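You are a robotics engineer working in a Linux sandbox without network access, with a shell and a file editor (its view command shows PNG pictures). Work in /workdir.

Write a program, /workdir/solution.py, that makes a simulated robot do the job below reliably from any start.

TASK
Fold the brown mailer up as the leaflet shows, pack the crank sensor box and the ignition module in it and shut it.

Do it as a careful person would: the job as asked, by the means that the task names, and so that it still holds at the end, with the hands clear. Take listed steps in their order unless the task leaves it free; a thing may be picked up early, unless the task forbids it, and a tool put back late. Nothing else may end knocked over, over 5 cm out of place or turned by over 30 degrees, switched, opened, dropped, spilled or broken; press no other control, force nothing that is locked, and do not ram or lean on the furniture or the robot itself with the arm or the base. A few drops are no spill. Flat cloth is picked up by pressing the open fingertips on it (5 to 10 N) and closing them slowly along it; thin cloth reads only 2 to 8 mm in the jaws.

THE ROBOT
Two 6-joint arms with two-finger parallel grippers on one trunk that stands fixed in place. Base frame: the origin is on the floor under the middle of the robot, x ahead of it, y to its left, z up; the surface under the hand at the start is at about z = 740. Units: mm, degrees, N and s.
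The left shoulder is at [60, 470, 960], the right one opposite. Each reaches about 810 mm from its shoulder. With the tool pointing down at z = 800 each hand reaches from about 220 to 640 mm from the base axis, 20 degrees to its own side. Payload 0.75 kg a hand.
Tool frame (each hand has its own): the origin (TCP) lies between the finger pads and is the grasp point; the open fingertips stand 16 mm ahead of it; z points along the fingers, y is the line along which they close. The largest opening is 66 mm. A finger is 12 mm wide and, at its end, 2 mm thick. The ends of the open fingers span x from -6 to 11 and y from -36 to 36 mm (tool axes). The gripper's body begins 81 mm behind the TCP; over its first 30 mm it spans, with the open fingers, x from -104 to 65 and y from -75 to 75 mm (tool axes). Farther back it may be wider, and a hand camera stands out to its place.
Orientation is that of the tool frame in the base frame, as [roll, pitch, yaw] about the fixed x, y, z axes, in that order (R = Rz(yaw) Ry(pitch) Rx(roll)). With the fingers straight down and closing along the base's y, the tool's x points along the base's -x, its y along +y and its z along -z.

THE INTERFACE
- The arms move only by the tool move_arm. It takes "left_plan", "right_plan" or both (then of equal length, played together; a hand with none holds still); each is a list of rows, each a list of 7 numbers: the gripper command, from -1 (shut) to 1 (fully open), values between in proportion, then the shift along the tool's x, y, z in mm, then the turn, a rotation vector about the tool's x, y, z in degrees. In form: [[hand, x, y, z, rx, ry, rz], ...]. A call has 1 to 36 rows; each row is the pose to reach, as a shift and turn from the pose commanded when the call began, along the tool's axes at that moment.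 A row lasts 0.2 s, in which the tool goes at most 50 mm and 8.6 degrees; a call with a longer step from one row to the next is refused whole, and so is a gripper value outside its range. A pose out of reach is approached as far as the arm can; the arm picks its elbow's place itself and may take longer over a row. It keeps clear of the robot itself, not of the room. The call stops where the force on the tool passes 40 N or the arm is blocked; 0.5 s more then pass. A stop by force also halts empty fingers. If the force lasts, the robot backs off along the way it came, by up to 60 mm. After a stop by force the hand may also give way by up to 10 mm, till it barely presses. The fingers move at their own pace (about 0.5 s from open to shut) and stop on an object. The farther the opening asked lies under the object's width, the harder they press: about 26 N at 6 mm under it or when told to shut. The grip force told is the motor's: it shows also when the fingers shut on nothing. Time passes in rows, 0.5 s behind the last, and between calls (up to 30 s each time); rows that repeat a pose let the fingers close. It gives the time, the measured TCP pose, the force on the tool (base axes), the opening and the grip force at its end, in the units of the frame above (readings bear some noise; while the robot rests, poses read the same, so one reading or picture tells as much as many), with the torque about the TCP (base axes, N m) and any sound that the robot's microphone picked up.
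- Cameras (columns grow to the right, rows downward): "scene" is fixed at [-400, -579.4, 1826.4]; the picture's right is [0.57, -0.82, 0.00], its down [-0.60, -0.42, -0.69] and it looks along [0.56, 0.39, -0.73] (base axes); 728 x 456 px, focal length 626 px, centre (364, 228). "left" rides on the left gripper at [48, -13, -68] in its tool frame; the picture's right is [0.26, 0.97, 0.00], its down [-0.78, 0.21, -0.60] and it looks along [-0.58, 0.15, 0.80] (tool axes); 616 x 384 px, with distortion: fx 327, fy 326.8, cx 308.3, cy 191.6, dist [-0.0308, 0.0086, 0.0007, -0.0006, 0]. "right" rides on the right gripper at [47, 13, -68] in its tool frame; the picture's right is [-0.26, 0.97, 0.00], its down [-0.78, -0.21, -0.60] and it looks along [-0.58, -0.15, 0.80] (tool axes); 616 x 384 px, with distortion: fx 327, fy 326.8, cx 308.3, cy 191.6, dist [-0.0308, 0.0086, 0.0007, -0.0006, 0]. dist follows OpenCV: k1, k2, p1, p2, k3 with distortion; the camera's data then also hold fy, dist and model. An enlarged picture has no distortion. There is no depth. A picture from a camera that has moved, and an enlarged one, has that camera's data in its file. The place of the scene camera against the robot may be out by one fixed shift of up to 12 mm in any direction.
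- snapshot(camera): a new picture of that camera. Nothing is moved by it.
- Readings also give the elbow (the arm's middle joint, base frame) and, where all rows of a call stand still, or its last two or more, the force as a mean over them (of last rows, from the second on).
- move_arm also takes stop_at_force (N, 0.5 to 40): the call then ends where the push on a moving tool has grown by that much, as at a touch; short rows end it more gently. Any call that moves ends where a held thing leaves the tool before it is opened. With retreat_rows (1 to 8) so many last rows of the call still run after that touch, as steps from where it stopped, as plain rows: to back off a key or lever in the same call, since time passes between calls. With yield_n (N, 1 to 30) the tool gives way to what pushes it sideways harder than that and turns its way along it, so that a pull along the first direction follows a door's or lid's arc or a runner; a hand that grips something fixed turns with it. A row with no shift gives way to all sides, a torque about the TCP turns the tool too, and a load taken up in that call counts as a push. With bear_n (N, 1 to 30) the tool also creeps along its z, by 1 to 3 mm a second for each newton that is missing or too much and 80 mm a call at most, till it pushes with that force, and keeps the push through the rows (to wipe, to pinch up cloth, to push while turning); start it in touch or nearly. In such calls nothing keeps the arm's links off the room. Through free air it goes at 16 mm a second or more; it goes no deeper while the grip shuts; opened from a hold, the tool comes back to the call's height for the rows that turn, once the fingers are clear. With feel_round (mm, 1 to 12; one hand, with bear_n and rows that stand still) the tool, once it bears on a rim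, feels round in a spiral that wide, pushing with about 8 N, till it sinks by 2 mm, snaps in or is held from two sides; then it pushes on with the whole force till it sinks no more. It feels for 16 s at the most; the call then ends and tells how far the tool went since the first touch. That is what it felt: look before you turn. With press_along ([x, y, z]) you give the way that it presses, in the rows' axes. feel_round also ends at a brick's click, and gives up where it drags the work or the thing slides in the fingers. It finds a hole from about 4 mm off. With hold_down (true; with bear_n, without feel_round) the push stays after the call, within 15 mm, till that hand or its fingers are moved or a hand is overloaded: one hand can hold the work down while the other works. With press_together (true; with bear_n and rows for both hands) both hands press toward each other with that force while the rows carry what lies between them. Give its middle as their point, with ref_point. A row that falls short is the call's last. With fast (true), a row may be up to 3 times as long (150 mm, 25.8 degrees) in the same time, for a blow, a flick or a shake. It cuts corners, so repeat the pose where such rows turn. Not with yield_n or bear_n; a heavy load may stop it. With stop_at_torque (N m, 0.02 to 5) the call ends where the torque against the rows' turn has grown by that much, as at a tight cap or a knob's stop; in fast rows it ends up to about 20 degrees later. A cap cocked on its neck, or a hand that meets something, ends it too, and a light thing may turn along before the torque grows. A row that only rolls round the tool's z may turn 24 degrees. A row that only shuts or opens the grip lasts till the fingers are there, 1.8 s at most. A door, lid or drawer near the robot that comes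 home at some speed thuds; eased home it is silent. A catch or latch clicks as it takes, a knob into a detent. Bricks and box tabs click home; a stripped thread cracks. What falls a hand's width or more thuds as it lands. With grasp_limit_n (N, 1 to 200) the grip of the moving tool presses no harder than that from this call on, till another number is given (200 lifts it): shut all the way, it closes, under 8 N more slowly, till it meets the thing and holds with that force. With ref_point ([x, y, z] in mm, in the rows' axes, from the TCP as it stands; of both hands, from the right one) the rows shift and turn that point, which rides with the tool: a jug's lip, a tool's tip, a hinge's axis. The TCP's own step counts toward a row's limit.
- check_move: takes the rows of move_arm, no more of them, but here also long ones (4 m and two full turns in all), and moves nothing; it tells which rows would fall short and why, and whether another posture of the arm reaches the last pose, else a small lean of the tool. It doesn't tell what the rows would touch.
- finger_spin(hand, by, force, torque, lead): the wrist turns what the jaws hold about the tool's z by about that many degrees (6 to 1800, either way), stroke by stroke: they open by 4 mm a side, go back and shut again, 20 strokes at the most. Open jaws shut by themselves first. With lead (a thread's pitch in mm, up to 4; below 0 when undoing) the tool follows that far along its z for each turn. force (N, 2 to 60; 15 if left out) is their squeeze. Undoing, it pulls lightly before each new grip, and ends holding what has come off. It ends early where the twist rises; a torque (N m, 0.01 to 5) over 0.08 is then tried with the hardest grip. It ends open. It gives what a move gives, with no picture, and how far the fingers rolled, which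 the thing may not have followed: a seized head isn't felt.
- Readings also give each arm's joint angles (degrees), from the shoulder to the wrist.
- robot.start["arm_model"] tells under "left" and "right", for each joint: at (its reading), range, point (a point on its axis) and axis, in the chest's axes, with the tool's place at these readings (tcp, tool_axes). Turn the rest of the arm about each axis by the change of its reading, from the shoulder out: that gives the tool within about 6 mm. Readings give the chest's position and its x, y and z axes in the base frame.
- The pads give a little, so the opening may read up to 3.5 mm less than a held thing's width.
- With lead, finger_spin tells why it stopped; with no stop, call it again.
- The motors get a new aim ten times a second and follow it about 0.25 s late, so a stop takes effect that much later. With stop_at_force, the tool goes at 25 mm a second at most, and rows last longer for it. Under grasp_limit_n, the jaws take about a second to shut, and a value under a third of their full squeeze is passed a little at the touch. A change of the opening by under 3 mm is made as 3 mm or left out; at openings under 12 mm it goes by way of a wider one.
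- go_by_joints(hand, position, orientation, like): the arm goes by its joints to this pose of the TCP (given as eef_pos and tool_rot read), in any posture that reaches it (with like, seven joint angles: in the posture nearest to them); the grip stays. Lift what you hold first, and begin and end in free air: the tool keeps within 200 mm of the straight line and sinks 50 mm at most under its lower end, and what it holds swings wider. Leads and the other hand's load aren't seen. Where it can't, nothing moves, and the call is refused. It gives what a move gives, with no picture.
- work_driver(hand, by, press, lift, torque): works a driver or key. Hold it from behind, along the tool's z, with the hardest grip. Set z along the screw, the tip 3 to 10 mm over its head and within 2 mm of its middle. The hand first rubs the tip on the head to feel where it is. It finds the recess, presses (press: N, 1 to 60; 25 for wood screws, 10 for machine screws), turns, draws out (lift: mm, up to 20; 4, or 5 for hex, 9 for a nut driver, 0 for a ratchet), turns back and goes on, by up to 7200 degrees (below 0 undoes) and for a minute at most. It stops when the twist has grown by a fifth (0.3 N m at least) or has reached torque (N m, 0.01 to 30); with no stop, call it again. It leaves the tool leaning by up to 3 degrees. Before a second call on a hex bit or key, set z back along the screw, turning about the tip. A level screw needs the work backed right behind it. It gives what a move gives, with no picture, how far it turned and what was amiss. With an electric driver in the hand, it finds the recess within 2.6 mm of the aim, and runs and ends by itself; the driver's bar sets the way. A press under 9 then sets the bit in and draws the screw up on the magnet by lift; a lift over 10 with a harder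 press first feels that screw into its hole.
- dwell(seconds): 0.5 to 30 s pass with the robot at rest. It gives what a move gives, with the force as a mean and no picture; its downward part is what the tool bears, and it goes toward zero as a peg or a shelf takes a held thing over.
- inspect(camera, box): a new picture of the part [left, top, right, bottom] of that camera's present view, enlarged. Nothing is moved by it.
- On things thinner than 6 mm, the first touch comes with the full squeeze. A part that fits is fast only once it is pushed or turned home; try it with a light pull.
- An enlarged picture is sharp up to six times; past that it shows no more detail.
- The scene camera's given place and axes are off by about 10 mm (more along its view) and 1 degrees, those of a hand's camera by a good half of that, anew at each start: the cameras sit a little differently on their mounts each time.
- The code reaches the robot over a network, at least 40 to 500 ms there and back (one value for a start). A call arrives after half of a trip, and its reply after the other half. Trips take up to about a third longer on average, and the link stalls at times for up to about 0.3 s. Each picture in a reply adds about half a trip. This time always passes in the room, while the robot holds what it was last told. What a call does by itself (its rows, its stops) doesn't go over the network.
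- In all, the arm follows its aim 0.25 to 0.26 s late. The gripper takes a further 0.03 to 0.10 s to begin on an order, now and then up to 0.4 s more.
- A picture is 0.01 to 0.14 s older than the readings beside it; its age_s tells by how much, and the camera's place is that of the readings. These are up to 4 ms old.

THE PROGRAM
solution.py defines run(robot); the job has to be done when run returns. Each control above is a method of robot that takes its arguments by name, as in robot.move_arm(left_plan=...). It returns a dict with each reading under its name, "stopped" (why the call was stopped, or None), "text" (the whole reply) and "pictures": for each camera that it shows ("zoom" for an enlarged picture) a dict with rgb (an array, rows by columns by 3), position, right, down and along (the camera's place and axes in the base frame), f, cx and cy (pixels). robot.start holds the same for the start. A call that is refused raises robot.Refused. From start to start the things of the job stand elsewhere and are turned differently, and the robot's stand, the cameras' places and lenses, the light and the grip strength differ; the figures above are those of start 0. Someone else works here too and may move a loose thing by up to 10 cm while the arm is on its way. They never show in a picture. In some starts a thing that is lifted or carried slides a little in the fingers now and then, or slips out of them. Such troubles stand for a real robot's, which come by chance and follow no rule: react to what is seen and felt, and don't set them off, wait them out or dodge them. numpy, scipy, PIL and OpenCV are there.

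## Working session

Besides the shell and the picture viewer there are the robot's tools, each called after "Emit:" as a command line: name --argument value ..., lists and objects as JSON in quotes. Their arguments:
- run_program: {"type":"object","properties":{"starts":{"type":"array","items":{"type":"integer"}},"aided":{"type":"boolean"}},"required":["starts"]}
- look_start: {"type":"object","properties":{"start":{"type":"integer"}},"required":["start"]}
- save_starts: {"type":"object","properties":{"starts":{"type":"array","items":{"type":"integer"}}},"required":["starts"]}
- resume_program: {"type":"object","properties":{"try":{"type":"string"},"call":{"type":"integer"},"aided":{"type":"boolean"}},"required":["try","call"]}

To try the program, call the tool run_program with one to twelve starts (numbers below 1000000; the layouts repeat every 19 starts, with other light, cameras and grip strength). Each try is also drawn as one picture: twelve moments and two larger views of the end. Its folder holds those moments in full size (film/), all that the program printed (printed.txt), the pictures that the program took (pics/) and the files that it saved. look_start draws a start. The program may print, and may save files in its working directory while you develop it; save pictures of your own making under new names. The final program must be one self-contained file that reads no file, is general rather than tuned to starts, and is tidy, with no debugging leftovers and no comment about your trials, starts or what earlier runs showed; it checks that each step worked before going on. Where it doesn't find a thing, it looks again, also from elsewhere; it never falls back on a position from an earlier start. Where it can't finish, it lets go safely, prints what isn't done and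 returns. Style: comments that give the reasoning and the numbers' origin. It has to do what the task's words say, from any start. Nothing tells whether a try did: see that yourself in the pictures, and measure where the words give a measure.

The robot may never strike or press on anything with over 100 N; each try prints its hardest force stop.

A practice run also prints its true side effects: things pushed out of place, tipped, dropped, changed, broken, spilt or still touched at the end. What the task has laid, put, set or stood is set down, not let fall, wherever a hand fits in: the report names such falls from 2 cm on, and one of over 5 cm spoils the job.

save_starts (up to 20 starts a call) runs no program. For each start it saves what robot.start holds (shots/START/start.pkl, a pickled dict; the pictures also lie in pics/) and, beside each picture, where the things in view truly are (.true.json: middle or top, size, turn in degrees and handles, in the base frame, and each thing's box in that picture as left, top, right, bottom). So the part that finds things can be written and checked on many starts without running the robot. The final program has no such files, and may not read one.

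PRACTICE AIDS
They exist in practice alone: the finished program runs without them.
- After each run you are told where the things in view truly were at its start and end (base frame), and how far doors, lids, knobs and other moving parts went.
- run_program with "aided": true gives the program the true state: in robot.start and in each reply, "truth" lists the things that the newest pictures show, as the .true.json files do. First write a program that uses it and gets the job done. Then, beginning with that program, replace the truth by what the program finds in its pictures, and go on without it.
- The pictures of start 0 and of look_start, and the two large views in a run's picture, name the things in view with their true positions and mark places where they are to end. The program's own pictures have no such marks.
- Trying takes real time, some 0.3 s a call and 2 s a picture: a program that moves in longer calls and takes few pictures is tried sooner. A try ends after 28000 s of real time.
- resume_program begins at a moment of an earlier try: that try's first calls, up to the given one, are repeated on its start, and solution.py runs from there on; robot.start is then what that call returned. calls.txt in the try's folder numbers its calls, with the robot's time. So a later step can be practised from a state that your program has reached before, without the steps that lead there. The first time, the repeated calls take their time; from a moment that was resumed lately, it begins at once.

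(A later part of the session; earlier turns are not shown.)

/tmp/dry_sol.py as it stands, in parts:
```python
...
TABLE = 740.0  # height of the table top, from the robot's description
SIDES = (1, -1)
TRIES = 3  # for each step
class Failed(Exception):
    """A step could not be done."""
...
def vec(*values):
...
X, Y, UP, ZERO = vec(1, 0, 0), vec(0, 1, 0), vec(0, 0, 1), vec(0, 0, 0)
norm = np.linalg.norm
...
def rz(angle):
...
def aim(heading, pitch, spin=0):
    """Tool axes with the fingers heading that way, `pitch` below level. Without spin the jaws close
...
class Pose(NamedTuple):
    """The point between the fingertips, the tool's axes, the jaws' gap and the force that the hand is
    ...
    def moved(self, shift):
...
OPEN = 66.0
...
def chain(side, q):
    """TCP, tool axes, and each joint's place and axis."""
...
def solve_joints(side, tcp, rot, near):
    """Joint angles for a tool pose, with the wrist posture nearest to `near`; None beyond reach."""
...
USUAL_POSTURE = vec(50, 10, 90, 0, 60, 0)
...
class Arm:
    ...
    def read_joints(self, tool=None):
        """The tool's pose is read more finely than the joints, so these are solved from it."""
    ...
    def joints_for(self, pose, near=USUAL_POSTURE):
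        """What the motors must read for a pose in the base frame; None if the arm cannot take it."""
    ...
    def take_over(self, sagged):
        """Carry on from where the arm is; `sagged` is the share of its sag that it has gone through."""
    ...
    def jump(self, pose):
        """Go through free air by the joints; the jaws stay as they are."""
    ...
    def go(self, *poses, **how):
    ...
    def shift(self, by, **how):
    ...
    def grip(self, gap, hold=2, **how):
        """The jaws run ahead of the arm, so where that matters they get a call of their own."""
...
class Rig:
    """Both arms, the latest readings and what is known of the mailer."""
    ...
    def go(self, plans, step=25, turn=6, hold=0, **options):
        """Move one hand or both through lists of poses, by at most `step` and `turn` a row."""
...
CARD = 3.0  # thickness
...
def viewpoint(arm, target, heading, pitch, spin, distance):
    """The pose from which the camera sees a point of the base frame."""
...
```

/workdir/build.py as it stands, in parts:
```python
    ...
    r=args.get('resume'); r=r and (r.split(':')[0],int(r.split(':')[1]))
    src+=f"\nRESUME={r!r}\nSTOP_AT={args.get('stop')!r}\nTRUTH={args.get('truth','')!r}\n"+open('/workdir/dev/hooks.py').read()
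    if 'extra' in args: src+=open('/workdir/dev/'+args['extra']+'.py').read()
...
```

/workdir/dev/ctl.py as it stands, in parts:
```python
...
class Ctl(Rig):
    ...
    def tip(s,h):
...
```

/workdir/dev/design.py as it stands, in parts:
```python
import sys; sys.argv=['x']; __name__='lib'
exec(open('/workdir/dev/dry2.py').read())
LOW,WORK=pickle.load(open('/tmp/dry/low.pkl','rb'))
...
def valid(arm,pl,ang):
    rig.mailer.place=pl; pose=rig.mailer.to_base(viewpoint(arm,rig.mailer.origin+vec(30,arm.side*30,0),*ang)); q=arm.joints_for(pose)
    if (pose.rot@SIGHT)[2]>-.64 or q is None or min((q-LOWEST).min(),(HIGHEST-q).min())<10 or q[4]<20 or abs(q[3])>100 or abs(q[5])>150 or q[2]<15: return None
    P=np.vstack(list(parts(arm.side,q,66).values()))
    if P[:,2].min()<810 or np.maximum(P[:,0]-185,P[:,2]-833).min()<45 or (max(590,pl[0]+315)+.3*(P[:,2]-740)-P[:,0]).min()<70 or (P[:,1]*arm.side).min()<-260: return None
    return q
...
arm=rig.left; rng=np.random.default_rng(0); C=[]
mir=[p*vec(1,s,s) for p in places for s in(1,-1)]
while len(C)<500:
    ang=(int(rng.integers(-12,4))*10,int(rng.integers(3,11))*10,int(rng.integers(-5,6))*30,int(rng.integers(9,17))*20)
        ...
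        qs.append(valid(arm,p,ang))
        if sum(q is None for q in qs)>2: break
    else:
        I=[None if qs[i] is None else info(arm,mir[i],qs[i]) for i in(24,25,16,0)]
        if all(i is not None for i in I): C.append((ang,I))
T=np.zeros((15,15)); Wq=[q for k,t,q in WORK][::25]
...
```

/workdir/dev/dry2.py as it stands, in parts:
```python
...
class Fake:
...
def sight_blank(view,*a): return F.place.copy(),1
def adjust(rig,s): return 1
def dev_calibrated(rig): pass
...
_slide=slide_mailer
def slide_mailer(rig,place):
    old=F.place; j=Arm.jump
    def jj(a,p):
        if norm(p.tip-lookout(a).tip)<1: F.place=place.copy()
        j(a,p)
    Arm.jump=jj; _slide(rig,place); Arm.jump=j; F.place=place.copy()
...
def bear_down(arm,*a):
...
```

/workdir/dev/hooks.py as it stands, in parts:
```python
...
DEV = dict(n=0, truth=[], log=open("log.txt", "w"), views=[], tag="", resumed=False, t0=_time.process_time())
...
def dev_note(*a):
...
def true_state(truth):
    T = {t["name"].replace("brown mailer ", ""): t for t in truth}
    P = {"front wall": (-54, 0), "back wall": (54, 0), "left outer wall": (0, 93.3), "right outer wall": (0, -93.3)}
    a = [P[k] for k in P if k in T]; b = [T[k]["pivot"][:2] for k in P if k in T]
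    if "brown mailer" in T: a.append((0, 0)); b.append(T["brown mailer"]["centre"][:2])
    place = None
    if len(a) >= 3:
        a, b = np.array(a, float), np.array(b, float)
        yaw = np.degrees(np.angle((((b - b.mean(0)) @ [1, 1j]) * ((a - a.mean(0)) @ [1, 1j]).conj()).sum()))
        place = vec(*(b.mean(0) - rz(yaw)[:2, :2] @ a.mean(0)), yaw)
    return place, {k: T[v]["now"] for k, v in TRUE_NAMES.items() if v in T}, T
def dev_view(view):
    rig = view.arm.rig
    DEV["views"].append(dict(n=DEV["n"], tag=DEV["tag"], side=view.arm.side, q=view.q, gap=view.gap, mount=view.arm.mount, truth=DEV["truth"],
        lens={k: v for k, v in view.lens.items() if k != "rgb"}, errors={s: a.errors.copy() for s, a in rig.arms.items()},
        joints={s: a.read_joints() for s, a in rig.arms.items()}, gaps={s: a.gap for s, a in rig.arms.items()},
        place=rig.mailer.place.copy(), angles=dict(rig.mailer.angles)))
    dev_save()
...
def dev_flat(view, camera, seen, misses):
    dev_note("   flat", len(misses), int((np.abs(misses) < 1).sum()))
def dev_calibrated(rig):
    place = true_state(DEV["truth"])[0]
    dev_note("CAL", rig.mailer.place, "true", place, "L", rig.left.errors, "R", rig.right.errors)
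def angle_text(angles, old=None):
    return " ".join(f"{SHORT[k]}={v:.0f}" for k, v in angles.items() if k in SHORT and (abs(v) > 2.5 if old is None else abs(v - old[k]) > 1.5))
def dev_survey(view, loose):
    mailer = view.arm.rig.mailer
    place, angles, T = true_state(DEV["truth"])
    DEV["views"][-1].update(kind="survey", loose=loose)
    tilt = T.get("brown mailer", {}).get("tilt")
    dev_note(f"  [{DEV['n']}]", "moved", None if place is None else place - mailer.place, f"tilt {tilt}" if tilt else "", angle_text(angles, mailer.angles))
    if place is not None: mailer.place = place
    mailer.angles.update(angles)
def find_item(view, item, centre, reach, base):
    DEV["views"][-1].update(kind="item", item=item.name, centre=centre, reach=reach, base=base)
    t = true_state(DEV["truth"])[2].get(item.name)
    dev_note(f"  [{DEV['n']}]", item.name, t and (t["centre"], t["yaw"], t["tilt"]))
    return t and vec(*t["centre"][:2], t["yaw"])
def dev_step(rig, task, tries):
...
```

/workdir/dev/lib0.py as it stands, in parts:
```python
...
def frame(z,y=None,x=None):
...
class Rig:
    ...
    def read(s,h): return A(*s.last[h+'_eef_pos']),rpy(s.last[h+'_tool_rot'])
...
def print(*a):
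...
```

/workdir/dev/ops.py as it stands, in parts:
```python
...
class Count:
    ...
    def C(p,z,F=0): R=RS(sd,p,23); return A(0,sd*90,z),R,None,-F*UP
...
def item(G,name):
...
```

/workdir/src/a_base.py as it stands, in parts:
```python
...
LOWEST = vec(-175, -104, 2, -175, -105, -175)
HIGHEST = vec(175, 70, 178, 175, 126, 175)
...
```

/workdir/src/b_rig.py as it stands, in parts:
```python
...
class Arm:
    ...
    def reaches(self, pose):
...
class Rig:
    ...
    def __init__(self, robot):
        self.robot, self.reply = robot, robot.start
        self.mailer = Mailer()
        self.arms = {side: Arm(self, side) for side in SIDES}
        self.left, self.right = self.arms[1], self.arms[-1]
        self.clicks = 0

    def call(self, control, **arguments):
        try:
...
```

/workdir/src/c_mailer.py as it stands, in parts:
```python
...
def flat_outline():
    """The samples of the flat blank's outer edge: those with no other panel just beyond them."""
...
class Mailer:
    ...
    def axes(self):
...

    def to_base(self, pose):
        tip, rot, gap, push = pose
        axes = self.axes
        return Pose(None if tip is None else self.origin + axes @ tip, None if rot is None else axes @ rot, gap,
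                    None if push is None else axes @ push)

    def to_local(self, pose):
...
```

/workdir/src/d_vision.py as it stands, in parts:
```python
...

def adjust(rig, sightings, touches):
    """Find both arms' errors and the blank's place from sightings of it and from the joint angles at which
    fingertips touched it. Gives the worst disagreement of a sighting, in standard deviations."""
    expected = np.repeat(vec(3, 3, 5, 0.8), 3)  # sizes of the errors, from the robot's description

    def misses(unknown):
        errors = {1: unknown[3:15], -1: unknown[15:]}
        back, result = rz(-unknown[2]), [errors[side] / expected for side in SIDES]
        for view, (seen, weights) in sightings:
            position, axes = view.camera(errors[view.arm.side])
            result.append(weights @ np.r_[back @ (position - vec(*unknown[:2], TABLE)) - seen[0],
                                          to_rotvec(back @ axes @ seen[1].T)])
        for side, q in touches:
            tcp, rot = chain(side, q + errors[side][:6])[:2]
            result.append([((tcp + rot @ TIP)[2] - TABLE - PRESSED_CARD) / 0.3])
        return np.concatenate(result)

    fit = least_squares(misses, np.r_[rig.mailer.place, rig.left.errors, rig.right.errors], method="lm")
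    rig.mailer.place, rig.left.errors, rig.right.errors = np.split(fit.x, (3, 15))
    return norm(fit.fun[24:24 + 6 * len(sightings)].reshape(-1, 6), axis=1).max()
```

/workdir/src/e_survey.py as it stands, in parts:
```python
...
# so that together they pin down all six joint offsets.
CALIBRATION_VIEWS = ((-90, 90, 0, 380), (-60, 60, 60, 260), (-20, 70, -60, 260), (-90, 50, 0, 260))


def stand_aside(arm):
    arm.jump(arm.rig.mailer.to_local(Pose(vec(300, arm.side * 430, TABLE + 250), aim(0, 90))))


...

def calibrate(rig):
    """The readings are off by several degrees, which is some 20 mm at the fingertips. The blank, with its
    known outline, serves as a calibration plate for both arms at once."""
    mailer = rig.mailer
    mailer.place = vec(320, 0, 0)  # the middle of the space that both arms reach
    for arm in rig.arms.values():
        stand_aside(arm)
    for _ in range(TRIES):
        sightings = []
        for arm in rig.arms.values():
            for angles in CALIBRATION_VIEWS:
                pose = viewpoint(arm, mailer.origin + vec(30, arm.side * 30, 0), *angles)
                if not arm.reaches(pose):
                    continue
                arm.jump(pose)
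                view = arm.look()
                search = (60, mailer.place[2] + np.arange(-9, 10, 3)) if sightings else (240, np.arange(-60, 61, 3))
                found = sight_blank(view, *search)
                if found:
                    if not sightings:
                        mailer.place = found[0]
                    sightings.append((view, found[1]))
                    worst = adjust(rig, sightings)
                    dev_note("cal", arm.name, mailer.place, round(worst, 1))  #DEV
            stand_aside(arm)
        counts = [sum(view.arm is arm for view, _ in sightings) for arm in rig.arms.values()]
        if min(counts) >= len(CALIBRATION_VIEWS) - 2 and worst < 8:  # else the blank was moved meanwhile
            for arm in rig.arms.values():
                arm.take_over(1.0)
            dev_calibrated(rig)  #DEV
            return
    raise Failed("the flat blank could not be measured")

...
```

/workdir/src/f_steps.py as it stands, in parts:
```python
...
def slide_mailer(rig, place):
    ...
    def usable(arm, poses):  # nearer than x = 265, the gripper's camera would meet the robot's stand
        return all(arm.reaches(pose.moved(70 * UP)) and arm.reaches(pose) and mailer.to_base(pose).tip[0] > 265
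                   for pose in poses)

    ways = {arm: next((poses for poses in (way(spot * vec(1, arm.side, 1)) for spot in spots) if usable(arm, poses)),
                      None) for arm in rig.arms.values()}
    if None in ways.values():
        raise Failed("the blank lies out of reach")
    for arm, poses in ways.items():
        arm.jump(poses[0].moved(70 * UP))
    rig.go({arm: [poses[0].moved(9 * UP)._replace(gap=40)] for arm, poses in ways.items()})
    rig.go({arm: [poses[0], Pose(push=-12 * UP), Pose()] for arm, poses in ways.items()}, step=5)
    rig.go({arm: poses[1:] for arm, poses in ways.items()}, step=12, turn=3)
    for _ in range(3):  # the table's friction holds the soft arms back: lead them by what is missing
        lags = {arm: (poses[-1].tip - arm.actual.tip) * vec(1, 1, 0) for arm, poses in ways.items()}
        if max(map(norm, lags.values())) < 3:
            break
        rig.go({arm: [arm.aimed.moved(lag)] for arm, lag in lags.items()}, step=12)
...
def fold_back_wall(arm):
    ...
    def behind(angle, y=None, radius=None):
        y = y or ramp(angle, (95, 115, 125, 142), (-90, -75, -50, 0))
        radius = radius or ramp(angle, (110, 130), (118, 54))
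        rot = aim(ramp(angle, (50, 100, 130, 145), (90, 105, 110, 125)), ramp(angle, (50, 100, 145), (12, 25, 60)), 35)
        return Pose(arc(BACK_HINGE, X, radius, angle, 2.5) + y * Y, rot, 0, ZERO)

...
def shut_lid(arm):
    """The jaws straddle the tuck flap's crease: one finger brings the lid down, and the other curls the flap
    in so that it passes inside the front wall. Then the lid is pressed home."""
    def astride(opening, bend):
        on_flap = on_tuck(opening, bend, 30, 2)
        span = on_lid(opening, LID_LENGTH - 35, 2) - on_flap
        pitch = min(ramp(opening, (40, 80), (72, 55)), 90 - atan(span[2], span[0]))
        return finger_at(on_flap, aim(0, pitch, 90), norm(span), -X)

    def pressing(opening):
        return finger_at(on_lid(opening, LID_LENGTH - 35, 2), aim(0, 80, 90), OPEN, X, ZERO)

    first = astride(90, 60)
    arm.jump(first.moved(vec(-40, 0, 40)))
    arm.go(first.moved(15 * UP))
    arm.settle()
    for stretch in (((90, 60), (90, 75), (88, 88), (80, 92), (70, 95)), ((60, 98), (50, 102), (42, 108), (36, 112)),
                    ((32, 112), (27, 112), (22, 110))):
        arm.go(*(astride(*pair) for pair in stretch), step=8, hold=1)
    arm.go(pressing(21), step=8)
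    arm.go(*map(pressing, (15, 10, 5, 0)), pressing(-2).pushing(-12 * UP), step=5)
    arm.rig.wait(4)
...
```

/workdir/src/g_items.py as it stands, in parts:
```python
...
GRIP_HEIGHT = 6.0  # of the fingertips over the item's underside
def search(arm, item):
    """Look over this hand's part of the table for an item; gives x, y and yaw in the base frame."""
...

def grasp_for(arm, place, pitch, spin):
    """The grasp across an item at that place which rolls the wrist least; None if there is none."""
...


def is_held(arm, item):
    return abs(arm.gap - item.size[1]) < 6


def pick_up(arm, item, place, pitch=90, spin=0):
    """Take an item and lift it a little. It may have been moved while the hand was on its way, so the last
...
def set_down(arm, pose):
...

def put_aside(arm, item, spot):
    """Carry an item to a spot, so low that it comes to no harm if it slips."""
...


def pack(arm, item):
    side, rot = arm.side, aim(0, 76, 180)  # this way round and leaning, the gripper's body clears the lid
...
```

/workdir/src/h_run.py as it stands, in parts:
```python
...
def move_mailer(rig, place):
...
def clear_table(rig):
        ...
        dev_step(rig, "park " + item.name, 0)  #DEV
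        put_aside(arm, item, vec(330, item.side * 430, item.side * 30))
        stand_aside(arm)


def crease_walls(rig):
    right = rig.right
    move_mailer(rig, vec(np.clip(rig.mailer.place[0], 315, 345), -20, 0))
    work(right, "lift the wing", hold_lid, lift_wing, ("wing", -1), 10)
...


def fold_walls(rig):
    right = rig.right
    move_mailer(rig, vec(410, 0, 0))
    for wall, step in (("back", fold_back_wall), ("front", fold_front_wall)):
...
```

```bash
cd /workdir; python3 - <<'E'
p='/workdir/src/e_survey.py'; s=open(p).read()
s=s.replace("((-90, 90, 0, 380), (-60, 60, 60, 260), (-20, 70, -60, 260), (-90, 50, 0, 260))","""((-90, 90, 0, 380), (-120, 60, -90, 220), (-120, 60, 0, 300), (-120, 40, 120, 280),
                     (-90, 30, 150, 300), (0, 40, 150, 320), (-10, 60, -30, 320))""")
s=s.replace("sightings = []\n","sightings, touches = [], []\n").replace("adjust(rig, sightings)\n                    dev_note","adjust(rig, sightings, touches)\n                    dev_note")
a=s.index("            stand_aside(arm)\n        counts"); b=s.index("            for arm in rig.arms.values():\n                arm.take_over")
s=s[:a]+'''            if sum(view.arm is arm for view, _ in sightings) >= len(CALIBRATION_VIEWS) - 2:
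                touches.append((arm.side, touch_blank(arm)))
            stand_aside(arm)
        if len(touches) == 2 and adjust(rig, sightings, touches) < 8:  # else the blank was moved meanwhile
'''+s[b:]
s=s.replace('''def calibrate(rig):''','''def touch_blank(arm):
    """The joint angles at which the fingertips stand on the card: pictures leave the height least certain."""
    spot = Pose(vec(40, arm.side * 40, CARD), arm.rig.mailer.axes.T @ aim(0, 90), 0)
    bear_down(arm, 12, spot.moved(90 * UP), spot)
    q = arm.read_joints()
    arm.go(Pose(push=ZERO), spot.moved(90 * UP)._replace(gap=OPEN))
    return q


def calibrate(rig):''')
s=s.replace('''                    dev_note("cal", arm.name, mailer.place, round(worst, 1))  #DEV\n''','').replace("worst = adjust","adjust")
s=s.replace("            for arm in rig.arms.values():\n                arm.take_over(1.0)\n            dev_calibrated(rig)","            dev_calibrated(rig, adjust(rig, sightings, touches))")
s=s.replace("""    arm.jump(arm.rig.mailer.to_local(Pose(vec(300, arm.side * 430, TABLE + 250), aim(0, 90))))""","""    arm.jump(arm.rig.mailer.to_local(Pose(vec(300, arm.side * 430, TABLE + 250), aim(0, 90))))""")
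open(p,'w').write(s)

p='/workdir/src/g_items.py'; s=open(p).read()
a=s.index("def grasp_for"); b=s.index("def is_held")
s=s[:a]+'''def grasp_for(arm, place, pitch=90, spin=0):
    """The grasp across an item at that place, of the two that there are; None if both are out of reach."""
    options = []
    for turn in (0, 180):
        pose = Pose(vec(*place[:2], TABLE + GRIP_HEIGHT), aim(place[2] + turn, pitch, spin), OPEN)
        joints = arm.joints_for(pose), arm.joints_for(pose.moved(110 * UP))
        if all(q is not None and abs(q[5]) < 165 for q in joints):
            # The wrist cannot roll through 180 degrees, so start near the roll with which the item is put down.
            options.append((abs(joints[0][5] + 0.7 * spin * arm.side), turn, pose))
    return arm.rig.mailer.to_local(min(options)[2]) if options else None


'''+s[b:]
a=s.index("def put_aside"); b=s.index("def pack(")
s=s[:a]+'''def in_the_way(place):
    """The grippers' bodies come down to the table within 290 mm of the middle line, and within 365 mm where they
    work on the side walls; to that come the item's own size and a margin."""
    return abs(place[1]) < (430 if 295 < place[0] < 510 else 345)


def put_aside(arm, item):
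    """Carry an item out of the hands' way, so low that it comes to no harm if it slips."""
    mailer = arm.rig.mailer
    outline = mailer.origin + flat_outline()[0] @ mailer.axes.T
    spot = vec(535, arm.side * 362, arm.side * 15)
    while norm(outline[:, :2] - spot[:2], axis=1).min() < 65:
        spot[1] += arm.side * 10
    for tries in range(TRIES + 1):
        place = search(arm, item)
        if not in_the_way(place):
            return
        if tries == TRIES:
            raise Failed(f"the {item.name} could not be put aside")
        try:
            pick_up(arm, item, place)
            goal = grasp_for(arm, spot)._replace(gap=0)
            arm.go(goal.moved(12 * UP))
            set_down(arm, goal)
        except Blocked as trouble:
            dev_note("BLOCKED", trouble)  #DEV
            arm.grip(OPEN, grasp_limit_n=200)
            arm.shift(80 * UP)


'''+s[b:]
open(p,'w').write(s)
p='/workdir/src/h_run.py'; s=open(p).read()
s=s.replace("put_aside(arm, item, vec(330, item.side * 430, item.side * 30))","put_aside(arm, item)").replace("315, 345), -20, 0)","315, 345), 0, 0)")
open(p,'w').write(s)
p='/workdir/dev/hooks.py'; s=open(p).read()
s=s.replace("def dev_calibrated(rig):","def dev_calibrated(rig, worst):").replace('dev_note("CAL", ','dev_note("CAL", round(worst, 1), DEV.get("flat"), ').replace('''    dev_note("   flat", len(misses), int((np.abs(misses) < 1).sum()))''','''    DEV.setdefault("flat", []).append(int((np.abs(misses) < 1).sum()))''')
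open(p,'w').write(s)
p='/workdir/dev/dry2.py'; s=open(p).read()
s=s.replace("def adjust(rig,s)","def adjust(rig,s,t)").replace("def dev_calibrated(rig)","def dev_calibrated(rig,w)")
open(p,'w').write(s)
E
python3 - <<'E'
import sys; sys.argv=['x']; __name__='lib'
exec(open('/workdir/dev/dry2.py').read())
for s in SIDES: print(s,solve_joints(s,vec(410,28*s,760),aim(0,76,180),USUAL_POSTURE))
E
(time python3 dev/dry2.py 12 0 2 3 4 5 6 8 9 fast=1) > /tmp/d1.txt 2>&1 & python3 dev/dry2.py 1 7 10 11 13 14 15 16 17 18 fast=1 stop=fold_walls; wait; cat /tmp/d1.txt
```

```text
1 [  55.7   51.7   67.2  -14.3   53.9 -116.6]
-1 [  55.7   51.7   67.2  -14.3   53.9 -116.6]
1 calls 147 t 230
7 calls 147 t 228
10 calls 147 t 228
11 calls 145 t 228
Not done: the left hand cannot reach
13  FAILED the left hand cannot reach
13 calls 16 t 18
14 calls 147 t 228
15 calls 147 t 229
16 calls 132 t 209
Not done: the right hand cannot reach
17  FAILED the right hand cannot reach
17 calls 33 t 39
18 calls 147 t 229
 | 1 jump sinks -61@1:12 | -1 jump sinks -61@11:29 | lJ tip/stand -9@15:12 | rJ tip/stand -10@15:31 | rJ fin/stand 9@15:31 | 1 joint limit 4@16:18 | lJ fin/stand 7@18:12
Not done: the right hand cannot reach
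12 pack crank sensor box FAILED the right hand cannot reach
12 calls 421 t 753
Not done: the left hand cannot reach
0  FAILED the left hand cannot reach
0 calls 16 t 18
2 calls 485 t 891
Not done: the right hand cannot reach
3  FAILED the right hand cannot reach
3 calls 33 t 39
Not done: the right hand cannot reach
4 pack crank sensor box FAILED the right hand cannot reach
4 calls 407 t 736
Not done: the right hand cannot reach
5 pack crank sensor box FAILED the right hand cannot reach
5 calls 421 t 755
Not done: the right hand cannot reach
6  FAILED the right hand cannot reach
6 calls 35 t 41
Not done: the right hand cannot reach
8  FAILED the right hand cannot reach
8 calls 33 t 39
Not done: the left hand cannot reach
9  FAILED the left hand cannot reach
9 calls 16 t 18
 | 1 jump sinks -61@9:12 | -1 jump sinks -60@3:29 | lJ tip/stand -15@2:12 | lJ fin/stand 4@2:12 | rJ tip/stand -13@5:31 | rJ fin/stand 6@5:31
RAISE THE RIGHT SIDE | HANDS r.tip 15@2:292
RAISE THE LEFT SIDE | HANDS r.rail 15@2:342
CREASE THE FRONT WALL | r block/leaflet 10@2:104
RAISE THE BACK WALL | r block/leaflet 10@2:124
FOLD THE BACK WALL | r rail/leaflet -22@2:156 | r block/leaflet 4@2:156
PACK CRANK SENSOR BOX | -1 joint limit 1@2:406 | -1 joint jump -341@2:406
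FOLD THE TUCK FLAP | HANDSJ r.rail 19@2:424 | HANDS r.rail 24@2:428 | HANDS r.cam 23@2:428
SHUT THE LID | rJ tip/tuck 8@2:472 | -1 joint limit 5@2:476
PACK IGNITION MODULE | l block/stand 6@4:382

real	0m35.865s
user	0m35.393s
sys	0m0.286s
```

```bash
cd /workdir; python3 - <<'E'
p='/workdir/src/g_items.py'; s=open(p).read()
a=s.index("def in_the_way"); b=s.index("def put_aside")
s=s[:a]+s[b:]
s=s.replace("0.7 * spin * arm.side","0.65 * spin").replace("        if not in_the_way(place):\n","        if norm(place[:2] - spot[:2]) < 15:\n")
s=s.replace("""    spot = vec(535, arm.side * 362, arm.side * 15)
""","""    spot = vec(535, arm.side * 362, arm.side * 15)  # the grippers' bodies come down to the table nearer than this
""")
open(p,'w').write(s)
p='/workdir/src/e_survey.py'; s=open(p).read()
s=s.replace("(-90, 30, 150, 300), (0, 40, 150, 320), (-10, 60, -30, 320))","(-70, 35, 150, 300), (-30, 40, 120, 320), (-10, 60, -30, 320))")
s=s.replace("""    spot = Pose(vec(40, arm.side * 40, CARD), arm.rig.mailer.axes.T @ aim(0, 90), 0)
    bear_down(arm, 12, spot.moved(90 * UP), spot)""","""    spot = drag_way(arm, ZERO, 0)[0]
    bear_down(arm, 12, spot.moved(70 * UP)._replace(gap=0), spot)""").replace("spot.moved(90 * UP)._replace(gap=OPEN))","spot.moved(70 * UP)._replace(gap=OPEN))")
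open(p,'w').write(s)
p='/workdir/src/f_steps.py'; s=open(p).read()
a=s.index("def slide_mailer"); b=s.index("    for arm, poses in ways.items():\n        arm.jump(poses[0]")
s=s[:a]+'''def drag_way(arm, shift, turn):
    """The way of upright fingers that stand on a flat part of the blank while it is shifted and turned."""
    mailer = arm.rig.mailer
    for x, y in ((0, 193), (0, 140), (84, 108), (170, 100), (84, 20)):
        spot, rot = vec(x, arm.side * y, CARD), mailer.axes.T @ aim(0, 90)
        way = [Pose(share * shift + rz(share * turn) @ spot, rz(share * turn) @ rot) for share in (0, 0.5, 1)]
        # Nearer than x = 265, the gripper's camera would meet the robot's stand.
        if all(arm.reaches(pose.moved(70 * UP)) and arm.reaches(pose) and mailer.to_base(pose).tip[0] > 265
               for pose in way):
            return way
    raise Failed("the blank lies out of reach")


def slide_mailer(rig, place):
    """Drag the blank to a place with both hands."""
    change = place - rig.mailer.place
    ways = {arm: drag_way(arm, rig.mailer.axes.T @ vec(*change[:2], 0), change[2]) for arm in rig.arms.values()}
'''+s[b:]
s=s.replace("""    arm.jump(first.moved(vec(-40, 0, 40)))
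    arm.go(first.moved(15 * UP))""","""    arm.jump(first.moved(vec(-55, -60, 50)))
    arm.go(first.moved(vec(-25, 0, 35)), first.moved(15 * UP))""")
open(p,'w').write(s)
p='/workdir/src/h_run.py'; s=open(p).read()
s=s.replace("vec(np.clip(rig.mailer.place[0], 315, 345), 0, 0)","vec(np.clip(rig.room - 280, 315, 345), 0, 0)").replace("move_mailer(rig, vec(410, 0, 0))","move_mailer(rig, vec(np.clip(rig.room - 180, 385, 410), 0, 0))")
open(p,'w').write(s)
p='/workdir/src/e_survey.py'; s=open(p).read()
s=s.replace("            dev_calibrated(rig, adjust","            rig.room = mailer.outline()[:, 0].max()\n            dev_calibrated(rig, adjust")
open(p,'w').write(s)
p='/workdir/src/b_rig.py'; s=open(p).read()
s=s.replace("        self.clicks = 0\n","        self.clicks = 0\n        self.room = None  # how far ahead the table is known to be free: the leaflet stands beyond the flat blank\n")
open(p,'w').write(s)
p='/workdir/src/c_mailer.py'; s=open(p).read()
s=s.replace("    def to_base(self, pose):","    def outline(self):\n        \"\"\"Points round the blank as it lies flat, in the base frame.\"\"\"\n        return self.origin + flat_outline()[0] @ self.axes.T\n\n    def to_base(self, pose):")
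open(p,'w').write(s)
p='/workdir/src/g_items.py'; s=open(p).read()
s=s.replace("    mailer = arm.rig.mailer\n    outline = mailer.origin + flat_outline()[0] @ mailer.axes.T\n","    outline = arm.rig.mailer.outline()\n")
open(p,'w').write(s)
E
(time python3 dev/dry2.py 12 0 2 3 4 5 6 8 9 fast=1) > /tmp/d1.txt 2>&1 & sleep 2; python3 dev/dry2.py 1 7 10 11 13 14 15 16 17 18 fast=1 stop=fold_walls; wait; cat /tmp/d1.txt
```

```text
1 calls 147 t 229
7 calls 147 t 227
10 calls 147 t 227
11 calls 145 t 228
13 calls 147 t 229
14 calls 147 t 227
15 calls 147 t 228
16 calls 147 t 229
17 calls 146 t 229
18 calls 147 t 228
 | 1 jump sinks -71@18:12 | -1 jump sinks -70@13:31 | lJ tip/stand -20@15:12 | lJ fin/stand 2@10:12 | rJ tip/stand -19@10:31 | rJ fin/stand 1@10:31
12 calls 500 t 907
0 calls 500 t 912
2 calls 500 t 911
3 calls 499 t 907
4 calls 501 t 911
5 calls 500 t 909
6 calls 501 t 910
8 calls 498 t 907
9 calls 500 t 910
 | 1 jump sinks -71@5:12 | lJ tip/stand -19@5:12 | -1 jump sinks -71@2:31 | rJ tip/stand -18@4:31 | rJ fin/stand 2@4:31 | lJ fin/stand 2@4:12
RAISE THE RIGHT SIDE | HANDS r.tip 15@0:307
RAISE THE LEFT SIDE | HANDS r.rail 15@0:357
FOLD THE TUCK FLAP | HANDSJ r.rail 19@3:438 | HANDS r.rail 24@0:443 | HANDS r.cam 23@0:443
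SHUT THE LID | -1 joint limit 2@2:491
FOLD THE FRONT WALL | r cam/stand 1@2:187
CREASE THE FRONT WALL | r block/leaflet 10@2:119
RAISE THE BACK WALL | r block/leaflet 10@2:139
FOLD THE BACK WALL | r rail/leaflet 3@2:171

real	1m21.567s
user	1m20.907s
sys	0m0.478s
```

```bash
cd /workdir; sed -i 's/ramp(angle, (110, 130), (118, 54))/ramp(angle, (40, 80, 110, 130), (100, 118, 118, 54))/' src/f_steps.py; sed -i 's/180, 385, 410/180, 397, 410/' src/h_run.py
python3 - <<'E'
import sys; sys.argv=['x']; __name__='lib'
exec(open('/workdir/dev/dry2.py').read())
np.set_printoptions(precision=0)
for st in (0,3):
    F=Fake(st); rig=Rig(F); rig.mailer.place=F.place; arm=rig.left
    for a in CALIBRATION_VIEWS+((-90,30,150,300),(-50,60,90,260),(-40,50,90,280),(-60,45,100,280)):
        p=rig.mailer.to_base(viewpoint(arm,rig.mailer.origin+vec(30,30,0),*a)); print(a,p.tip,arm.joints_for(p))
E
```

```text
(-90, 90, 0, 380) [ 351.  -44. 1013.] None
(-120, 60, -90, 220) [350. -49. 840.] [51. 48. 59. 31. 65.  9.]
(-120, 60, 0, 300) [423.  -5. 884.] [ 43.  50.  47.  30.  78. -82.]
(-120, 40, 120, 280) [427. -44. 882.] [ 39.  57.  43.  51.  76. 148.]
(-70, 35, 150, 300) [310.   4. 897.] [  58.   16.  119.  -47.  -14. -111.]
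(-30, 40, 120, 320) [242. -15. 911.] [ 85.  20. 105. -66.  43. -18.]
(-10, 60, -30, 320) [ 178. -118.  898.] [ 89.  50.  44. -30.  81. 112.]
(-90, 30, 150, 300) [356.  19. 885.] [ 42.  26. 110.  95.  40.  84.]
(-50, 60, 90, 260) [326. -45. 885.] [ 66.  30.  84. -13.  38. -66.]
(-40, 50, 90, 280) [289. -20. 885.] [ 73.  23. 101. -45.  30. -22.]
(-60, 45, 100, 280) [323.  -6. 881.] [ 62.  20. 109. -14.   6. -85.]
(-90, 90, 0, 380) [ 398.  225. 1013.] [ 36.  12.  81.  -0.  88. -54.]
(-120, 60, -90, 220) [397. 220. 840.] [ 22.  25. 101.  34.  63. -26.]
(-120, 60, 0, 300) [470. 264. 883.] [  14.   30.   84.   29.   78. -115.]
(-120, 40, 120, 280) [474. 224. 882.] [ 11.  39.  77.  47.  86. 118.]
(-70, 35, 150, 300) [357. 272. 898.] [  8.  -0. 144.  87.  47.  76.]
(-30, 40, 120, 320) [289. 254. 911.] [ 58. -21. 156. -94.  21.  -6.]
(-10, 60, -30, 320) [225. 151. 897.] [ 78.   0. 125. -38.  49. 122.]
(-90, 30, 150, 300) [403. 287. 886.] [ -1.  19. 122.  70.  68.  73.]
(-50, 60, 90, 260) [374. 223. 885.] [  35.    0.  129.   20.   23. -122.]
(-40, 50, 90, 280) [337. 248. 885.] [  39.  -10.  146.   11.    4. -102.]
(-60, 45, 100, 280) [370. 263. 881.] [ 18.  -2. 142. -97. -28. -35.]
```

```bash
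cd /workdir; python3 - <<'E'
s=open('dev/design.py').read()
s=s.replace("if sum(q is None for q in qs)>2: break","if qs[-1] is None and arm.reaches(viewpoint(arm,rig.mailer.origin+vec(30,30,0),*ang)) or sum(q is None for q in qs)>3: break").replace("q[4]<20","q[4]<28").replace("or q[2]<15","").replace("min((q-LOWEST).min(),(HIGHEST-q).min())<10","min((q-LOWEST).min(),(HIGHEST-q).min())<3").replace("C.append((ang,I))","C.append((ang,I,qs))").replace("len(C)<500","len(C)<150").replace("(6,7,8)","(6,7)")
s+='''
    import itertools
    def bad(i,j):
        o=0
        for a,b in zip(C[i][2],C[j][2]):
            if a is None or b is None: continue
            z=[chain(1,a+f*(b-a))[0][2] for f in np.linspace(0,1,9)]; o=max(o,min(z[0],z[-1])-min(z)+.05*np.abs(a-b).max())
        return o
    B={(i,j):bad(i,j) for i in S for j in S}
    o=min(itertools.permutations(S),key=lambda o:sum(B[p]**2 for p in zip(o,o[1:]))); print([C[i][0] for i in o],[round(B[p]) for p in zip(o,o[1:])])
'''
open('dev/design.py','w').write(s)
E
time python3 dev/design.py
```

```text
6 1.14 [(-110, 30, 150, 260), (-110, 60, -60, 280), (-110, 60, 30, 240), (-20, 50, -150, 320), (-10, 60, 0, 320), (10, 50, 90, 300)]
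[(-10, 60, 0, 320), (10, 50, 90, 300), (-20, 50, -150, 320), (-110, 60, 30, 240), (-110, 60, -60, 280), (-110, 30, 150, 260)] [4, 7, 9, 4, 6]
7 1.05 [(-110, 30, 150, 260), (-110, 60, -60, 280), (-110, 60, 30, 240), (-100, 30, -150, 300), (-20, 50, -150, 320), (-10, 60, 0, 320), (10, 50, 90, 300)]
[(-10, 60, 0, 320), (10, 50, 90, 300), (-20, 50, -150, 320), (-110, 60, 30, 240), (-110, 60, -60, 280), (-100, 30, -150, 300), (-110, 30, 150, 260)] [4, 7, 9, 4, 6, 4]
real	0m16.327s
user	0m16.075s
sys	0m0.299s
```

```bash
cd /workdir; python3 - <<'E'
import re
p='/workdir/src/e_survey.py'; s=open(p).read()
s=re.sub(r"CALIBRATION_VIEWS = .*?320\)\)\n","""CALIBRATION_VIEWS = ((-90, 90, 0, 380), (-10, 60, 0, 320), (10, 50, 90, 300), (-20, 50, -150, 320),
                     (-110, 60, 30, 240), (-110, 60, -60, 280), (-100, 30, -150, 300), (-110, 30, 150, 260))
""",s,flags=re.S)
open(p,'w').write(s)
E
python3 dev/dry2.py 0 2 3 4 5 6 8 9 12 stop=crease_walls > /tmp/d1.txt 2>&1 & sleep 2; python3 dev/dry2.py 1 7 10 11 13 14 15 16 17 18 stop=crease_walls | grep -v calls; wait; grep -v calls /tmp/d1.txt; python3 dev/dry2.py 2 fast=1; python3 build.py
```

```text
2 calls 504 t 915
CREASE THE FRONT WALL | r block/leaflet 10@2:123
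RAISE THE BACK WALL | r block/leaflet 10@2:143
FOLD THE BACK WALL | r rail/leaflet 2@2:175
FOLD THE FRONT WALL | r cam/stand 7@2:191
RAISE THE RIGHT SIDE | HANDS r.tip 15@2:311
RAISE THE LEFT SIDE | HANDS r.rail 15@2:361
FOLD THE TUCK FLAP | HANDSJ r.rail 23@2:443 | HANDS r.rail 24@2:447 | HANDS r.cam 23@2:447
SHUT THE LID | -1 joint limit 4@2:495
```

```bash
cd /workdir; python3 - <<'E'
p='/workdir/dev/hooks.py'; s=open(p).read()
s=s.replace('''    dev_note("CAL", round''','''    rig.gauge = (place, rig.mailer.place.copy())
    dev_note("CAL", round''')
s=s.replace('''def angle_text''','''def gauged(rig, place):
    if place is None: return None
    a, b = rig.gauge
    return vec(*(b[:2] + rz(b[2] - a[2])[:2, :2] @ (place[:2] - a[:2])), place[2] + b[2] - a[2])
def angle_text''')
s=s.replace('''    DEV["views"][-1].update(kind="survey", loose=loose)
''','''    place = gauged(view.arm.rig, place)
    DEV["views"][-1].update(kind="survey", loose=loose)
''')
s=s.replace('''return t and vec(*t["centre"][:2], t["yaw"])''','''return t and gauged(view.arm.rig, vec(*t["centre"][:2], t["yaw"]))''')
s=s.replace("place=rig.mailer.place.copy(), angles","gauge=getattr(rig, 'gauge', None), place=rig.mailer.place.copy(), angles")
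open(p,'w').write(s)
E
python3 build.py
```

```text
(no output)
```

Emit:
run_program --starts '[12]' --aided true

```text
start 12: the program crashed; ended at 61 s after 47 calls; force stops 0; side effects: none; picture: runs/051_start12/film.png
truly, at the start (base frame, mm): brown mailer middle [349.0, -58.0, 741.0], turned -87.0 degrees; crank sensor box middle [336.0, -364.0, 749.0], turned 153.0 degrees; brown mailer inside top [353.0, -57.0, 743.0], turned -87.0 degrees; ignition module middle [399.0, 300.0, 748.0], turned -128.0 degrees; brown mailer left wall top middle [340.0, 102.0, 742.0], turned to -0.0 degrees (shut 90.0, open 0.0); brown mailer left outer wall middle [342.0, 67.0, 742.0], turned to -0.0 degrees (shut 90.0, open 0.0); brown mailer left inner wall middle [338.0, 136.0, 742.0], turned to -0.0 degrees (shut 90.0, open 0.0); brown mailer left front ear middle [259.0, 51.0, 742.0], turned to -0.0 degrees (shut 90.0, open 0.0); brown mailer left back ear middle [427.0, 60.0, 741.0], turned to 0.0 degrees (shut 90.0, open 0.0); brown mailer front wall middle [264.0, -62.0, 741.0], turned to 0.0 degrees (shut 90.0, open 0.0); brown mailer back wall middle [434.0, -53.0, 741.0], turned to -0.0 degrees (shut 90.0, open 0.0); brown mailer left lid wing middle [513.0, 57.0, 741.0], turned to 0.0 degrees (shut 90.0, open 0.0); brown mailer right inner wall middle [359.0, -252.0, 741.0], turned to -0.0 degrees (shut 90.0, open 0.0); brown mailer right wall top middle [358.0, -217.0, 741.0], turned to -0.0 degrees (shut 90.0, open 0.0); brown mailer right outer wall middle [356.0, -183.0, 741.0], turned to -0.0 degrees (shut 90.0, open 0.0); brown mailer right front ear middle [271.0, -176.0, 741.0], turned to -0.0 degrees (shut 90.0, open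 0.0)
truly, at the end (base frame, mm): brown mailer middle [349.0, -58.0, 742.0], turned -87.0 degrees; crank sensor box middle [336.0, -364.0, 749.0], turned 153.0 degrees; brown mailer inside top [353.0, -57.0, 743.0], turned -87.0 degrees; ignition module middle [399.0, 300.0, 748.0], turned -128.0 degrees; brown mailer right inner wall middle [359.0, -252.0, 742.0], turned to 0.0 degrees (shut 90.0, open 0.0); brown mailer right wall top middle [358.0, -217.0, 741.0], turned to -0.0 degrees (shut 90.0, open 0.0); brown mailer right outer wall middle [356.0, -183.0, 742.0], turned to -0.0 degrees (shut 90.0, open 0.0); brown mailer right front ear middle [271.0, -176.0, 742.0], turned to 0.0 degrees (shut 90.0, open 0.0); brown mailer left inner wall middle [338.0, 136.0, 742.0], turned to 0.0 degrees (shut 90.0, open 0.0); brown mailer left wall top middle [340.0, 102.0, 741.0], turned to -0.0 degrees (shut 90.0, open 0.0); brown mailer right back ear middle [439.0, -167.0, 742.0], turned to 0.0 degrees (shut 90.0, open 0.0); brown mailer left outer wall middle [342.0, 67.0, 742.0], turned to 0.0 degrees (shut 90.0, open 0.0); brown mailer left front ear middle [259.0, 51.0, 741.0], turned to -0.0 degrees (shut 90.0, open 0.0); brown mailer left back ear middle [427.0, 60.0, 742.0], turned to -0.0 degrees (shut 90.0, open 0.0); brown mailer right lid wing middle [524.0, -154.0, 742.0], turned to 0.0 degrees (shut 90.0, open 0.0)
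truly, parts that move: brown mailer left wall top turns from 90 (shut) to 0 (open) degrees: -0 at the start, -0 to -0 on the way, -0 at the end; brown mailer left outer wall turns from 90 (shut) to 0 (open) degrees: -0 at the start, -0 to -0 on the way, 0 at the end; brown mailer left inner wall turns from 90 (shut) to 0 (open) degrees: -0 at the start, -0 to -0 on the way, 0 at the end; brown mailer left front ear turns from 90 (shut) to 0 (open) degrees: -0 at the start, -0 to -0 on the way, -0 at the end; brown mailer left back ear turns from 90 (shut) to 0 (open) degrees: 0 at the start, 0 to 0 on the way, -0 at the end; brown mailer front wall turns from 90 (shut) to 0 (open) degrees: 0 at the start, 0 to 0 on the way, 0 at the end; brown mailer back wall turns from 90 (shut) to 0 (open) degrees: -0 at the start, -0 to -0 on the way, -0 at the end; brown mailer left lid wing turns from 90 (shut) to 0 (open) degrees: 0 at the start, 0 to 0 on the way, -0 at the end
Traceback (most recent call last):
  File "solution.py", line 1546, in run
    try: _run(robot_)
         ~~~~^^^^^^^^
  File "solution.py", line 1430, in run
    stage(rig)
    ~~~~~^^^^^
  File "solution.py", line 1356, in clear_table
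    put_aside(arm, item)
    ~~~~~~~~~^^^^^^^^^^^
  File "solution.py", line 1284, in put_aside
    place = search(arm, item)
  File "solution.py", line 1222, in search
    place = find_item(arm.look(), item, vec(430, arm.side * y), 260, 0)
  File "solution.py", line 1507, in find_item
    return t and gauged(view.arm.rig, vec(*t["centre"][:2], t["yaw"]))
                 ~~~~~~^^^^^^^^^^^^^^^^^^^^^^^^^^^^^^^^^^^^^^^^^^^^^^^
  File "solution.py", line 1491, in gauged
    return vec(*(b[:2] + rz(b[2] - a[2])[:2, :2] @ (place[:2] - a[:2])), place[2] + b[2] - a[2])
                                   ~^^^
TypeError: 'NoneType' object is not subscriptable
```

```bash
cd /workdir; cat runs/051_start12/log.txt | head -3; python3 - <<'E'
p='/workdir/dev/hooks.py'; s=open(p).read()
s=s.replace('''    place = true_state(DEV["truth"])[0]
    rig.gauge''','''    place = np.mean([p for p in (true_state(v["truth"])[0] for v in DEV["views"][-8:]) if p is not None], 0)
    rig.gauge''')
s=s.replace('''    if len(a) >= 3:''','''    if len(a) >= 2 and np.ptp(a, axis=0).max() > 90:''')
open(p,'w').write(s)
E
python3 build.py; ls runs/051_start12/pics | head -40 | tr '\n' ' '; python3 mont.py 4 0.7 $(ls runs/051_start12/pics/*.png | tail -17)
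```

```text
CAL 2.1 [237, 191, 198, 127, 142, 163, 153, 119, 198, 180, 196, 133, 162, 161, 152, 129] [351.2 -58.1   3.2] true None L [ 0.1  0.2 -0.3 -0.  -0.7  1.9  2.8  1.2 -2.1  0.1  0.4 -0.2] R [ 0.8  0.3 -0.2 -2.  -1.1 -1.5  6.8  0.2 -9.7 -0.2 -0.6 -0.1]
park ignition module (call 44, t=59)
  [47] ignition module ([399.0, 300.0, 748.0], -128.0, 0)
000_left.json 000_left.png 000_right.json 000_right.png 000_scene.json 000_scene.png 005_left.json 005_left.png 007_left.json 007_left.png 010_left.json 010_left.png 012_left.json 012_left.png 015_left.json 015_left.png 017_left.json 017_left.png 019_left.json 019_left.png 022_left.json 022_left.png 030_right.json 030_right.png 033_right.json 033_right.png 035_right.json 035_right.png 038_right.json 038_right.png 041_right.json 041_right.png 043_right.json 043_right.png 045_right.json 045_right.png 048_right.json 048_right.png 058_left.json 058_left.png 
```

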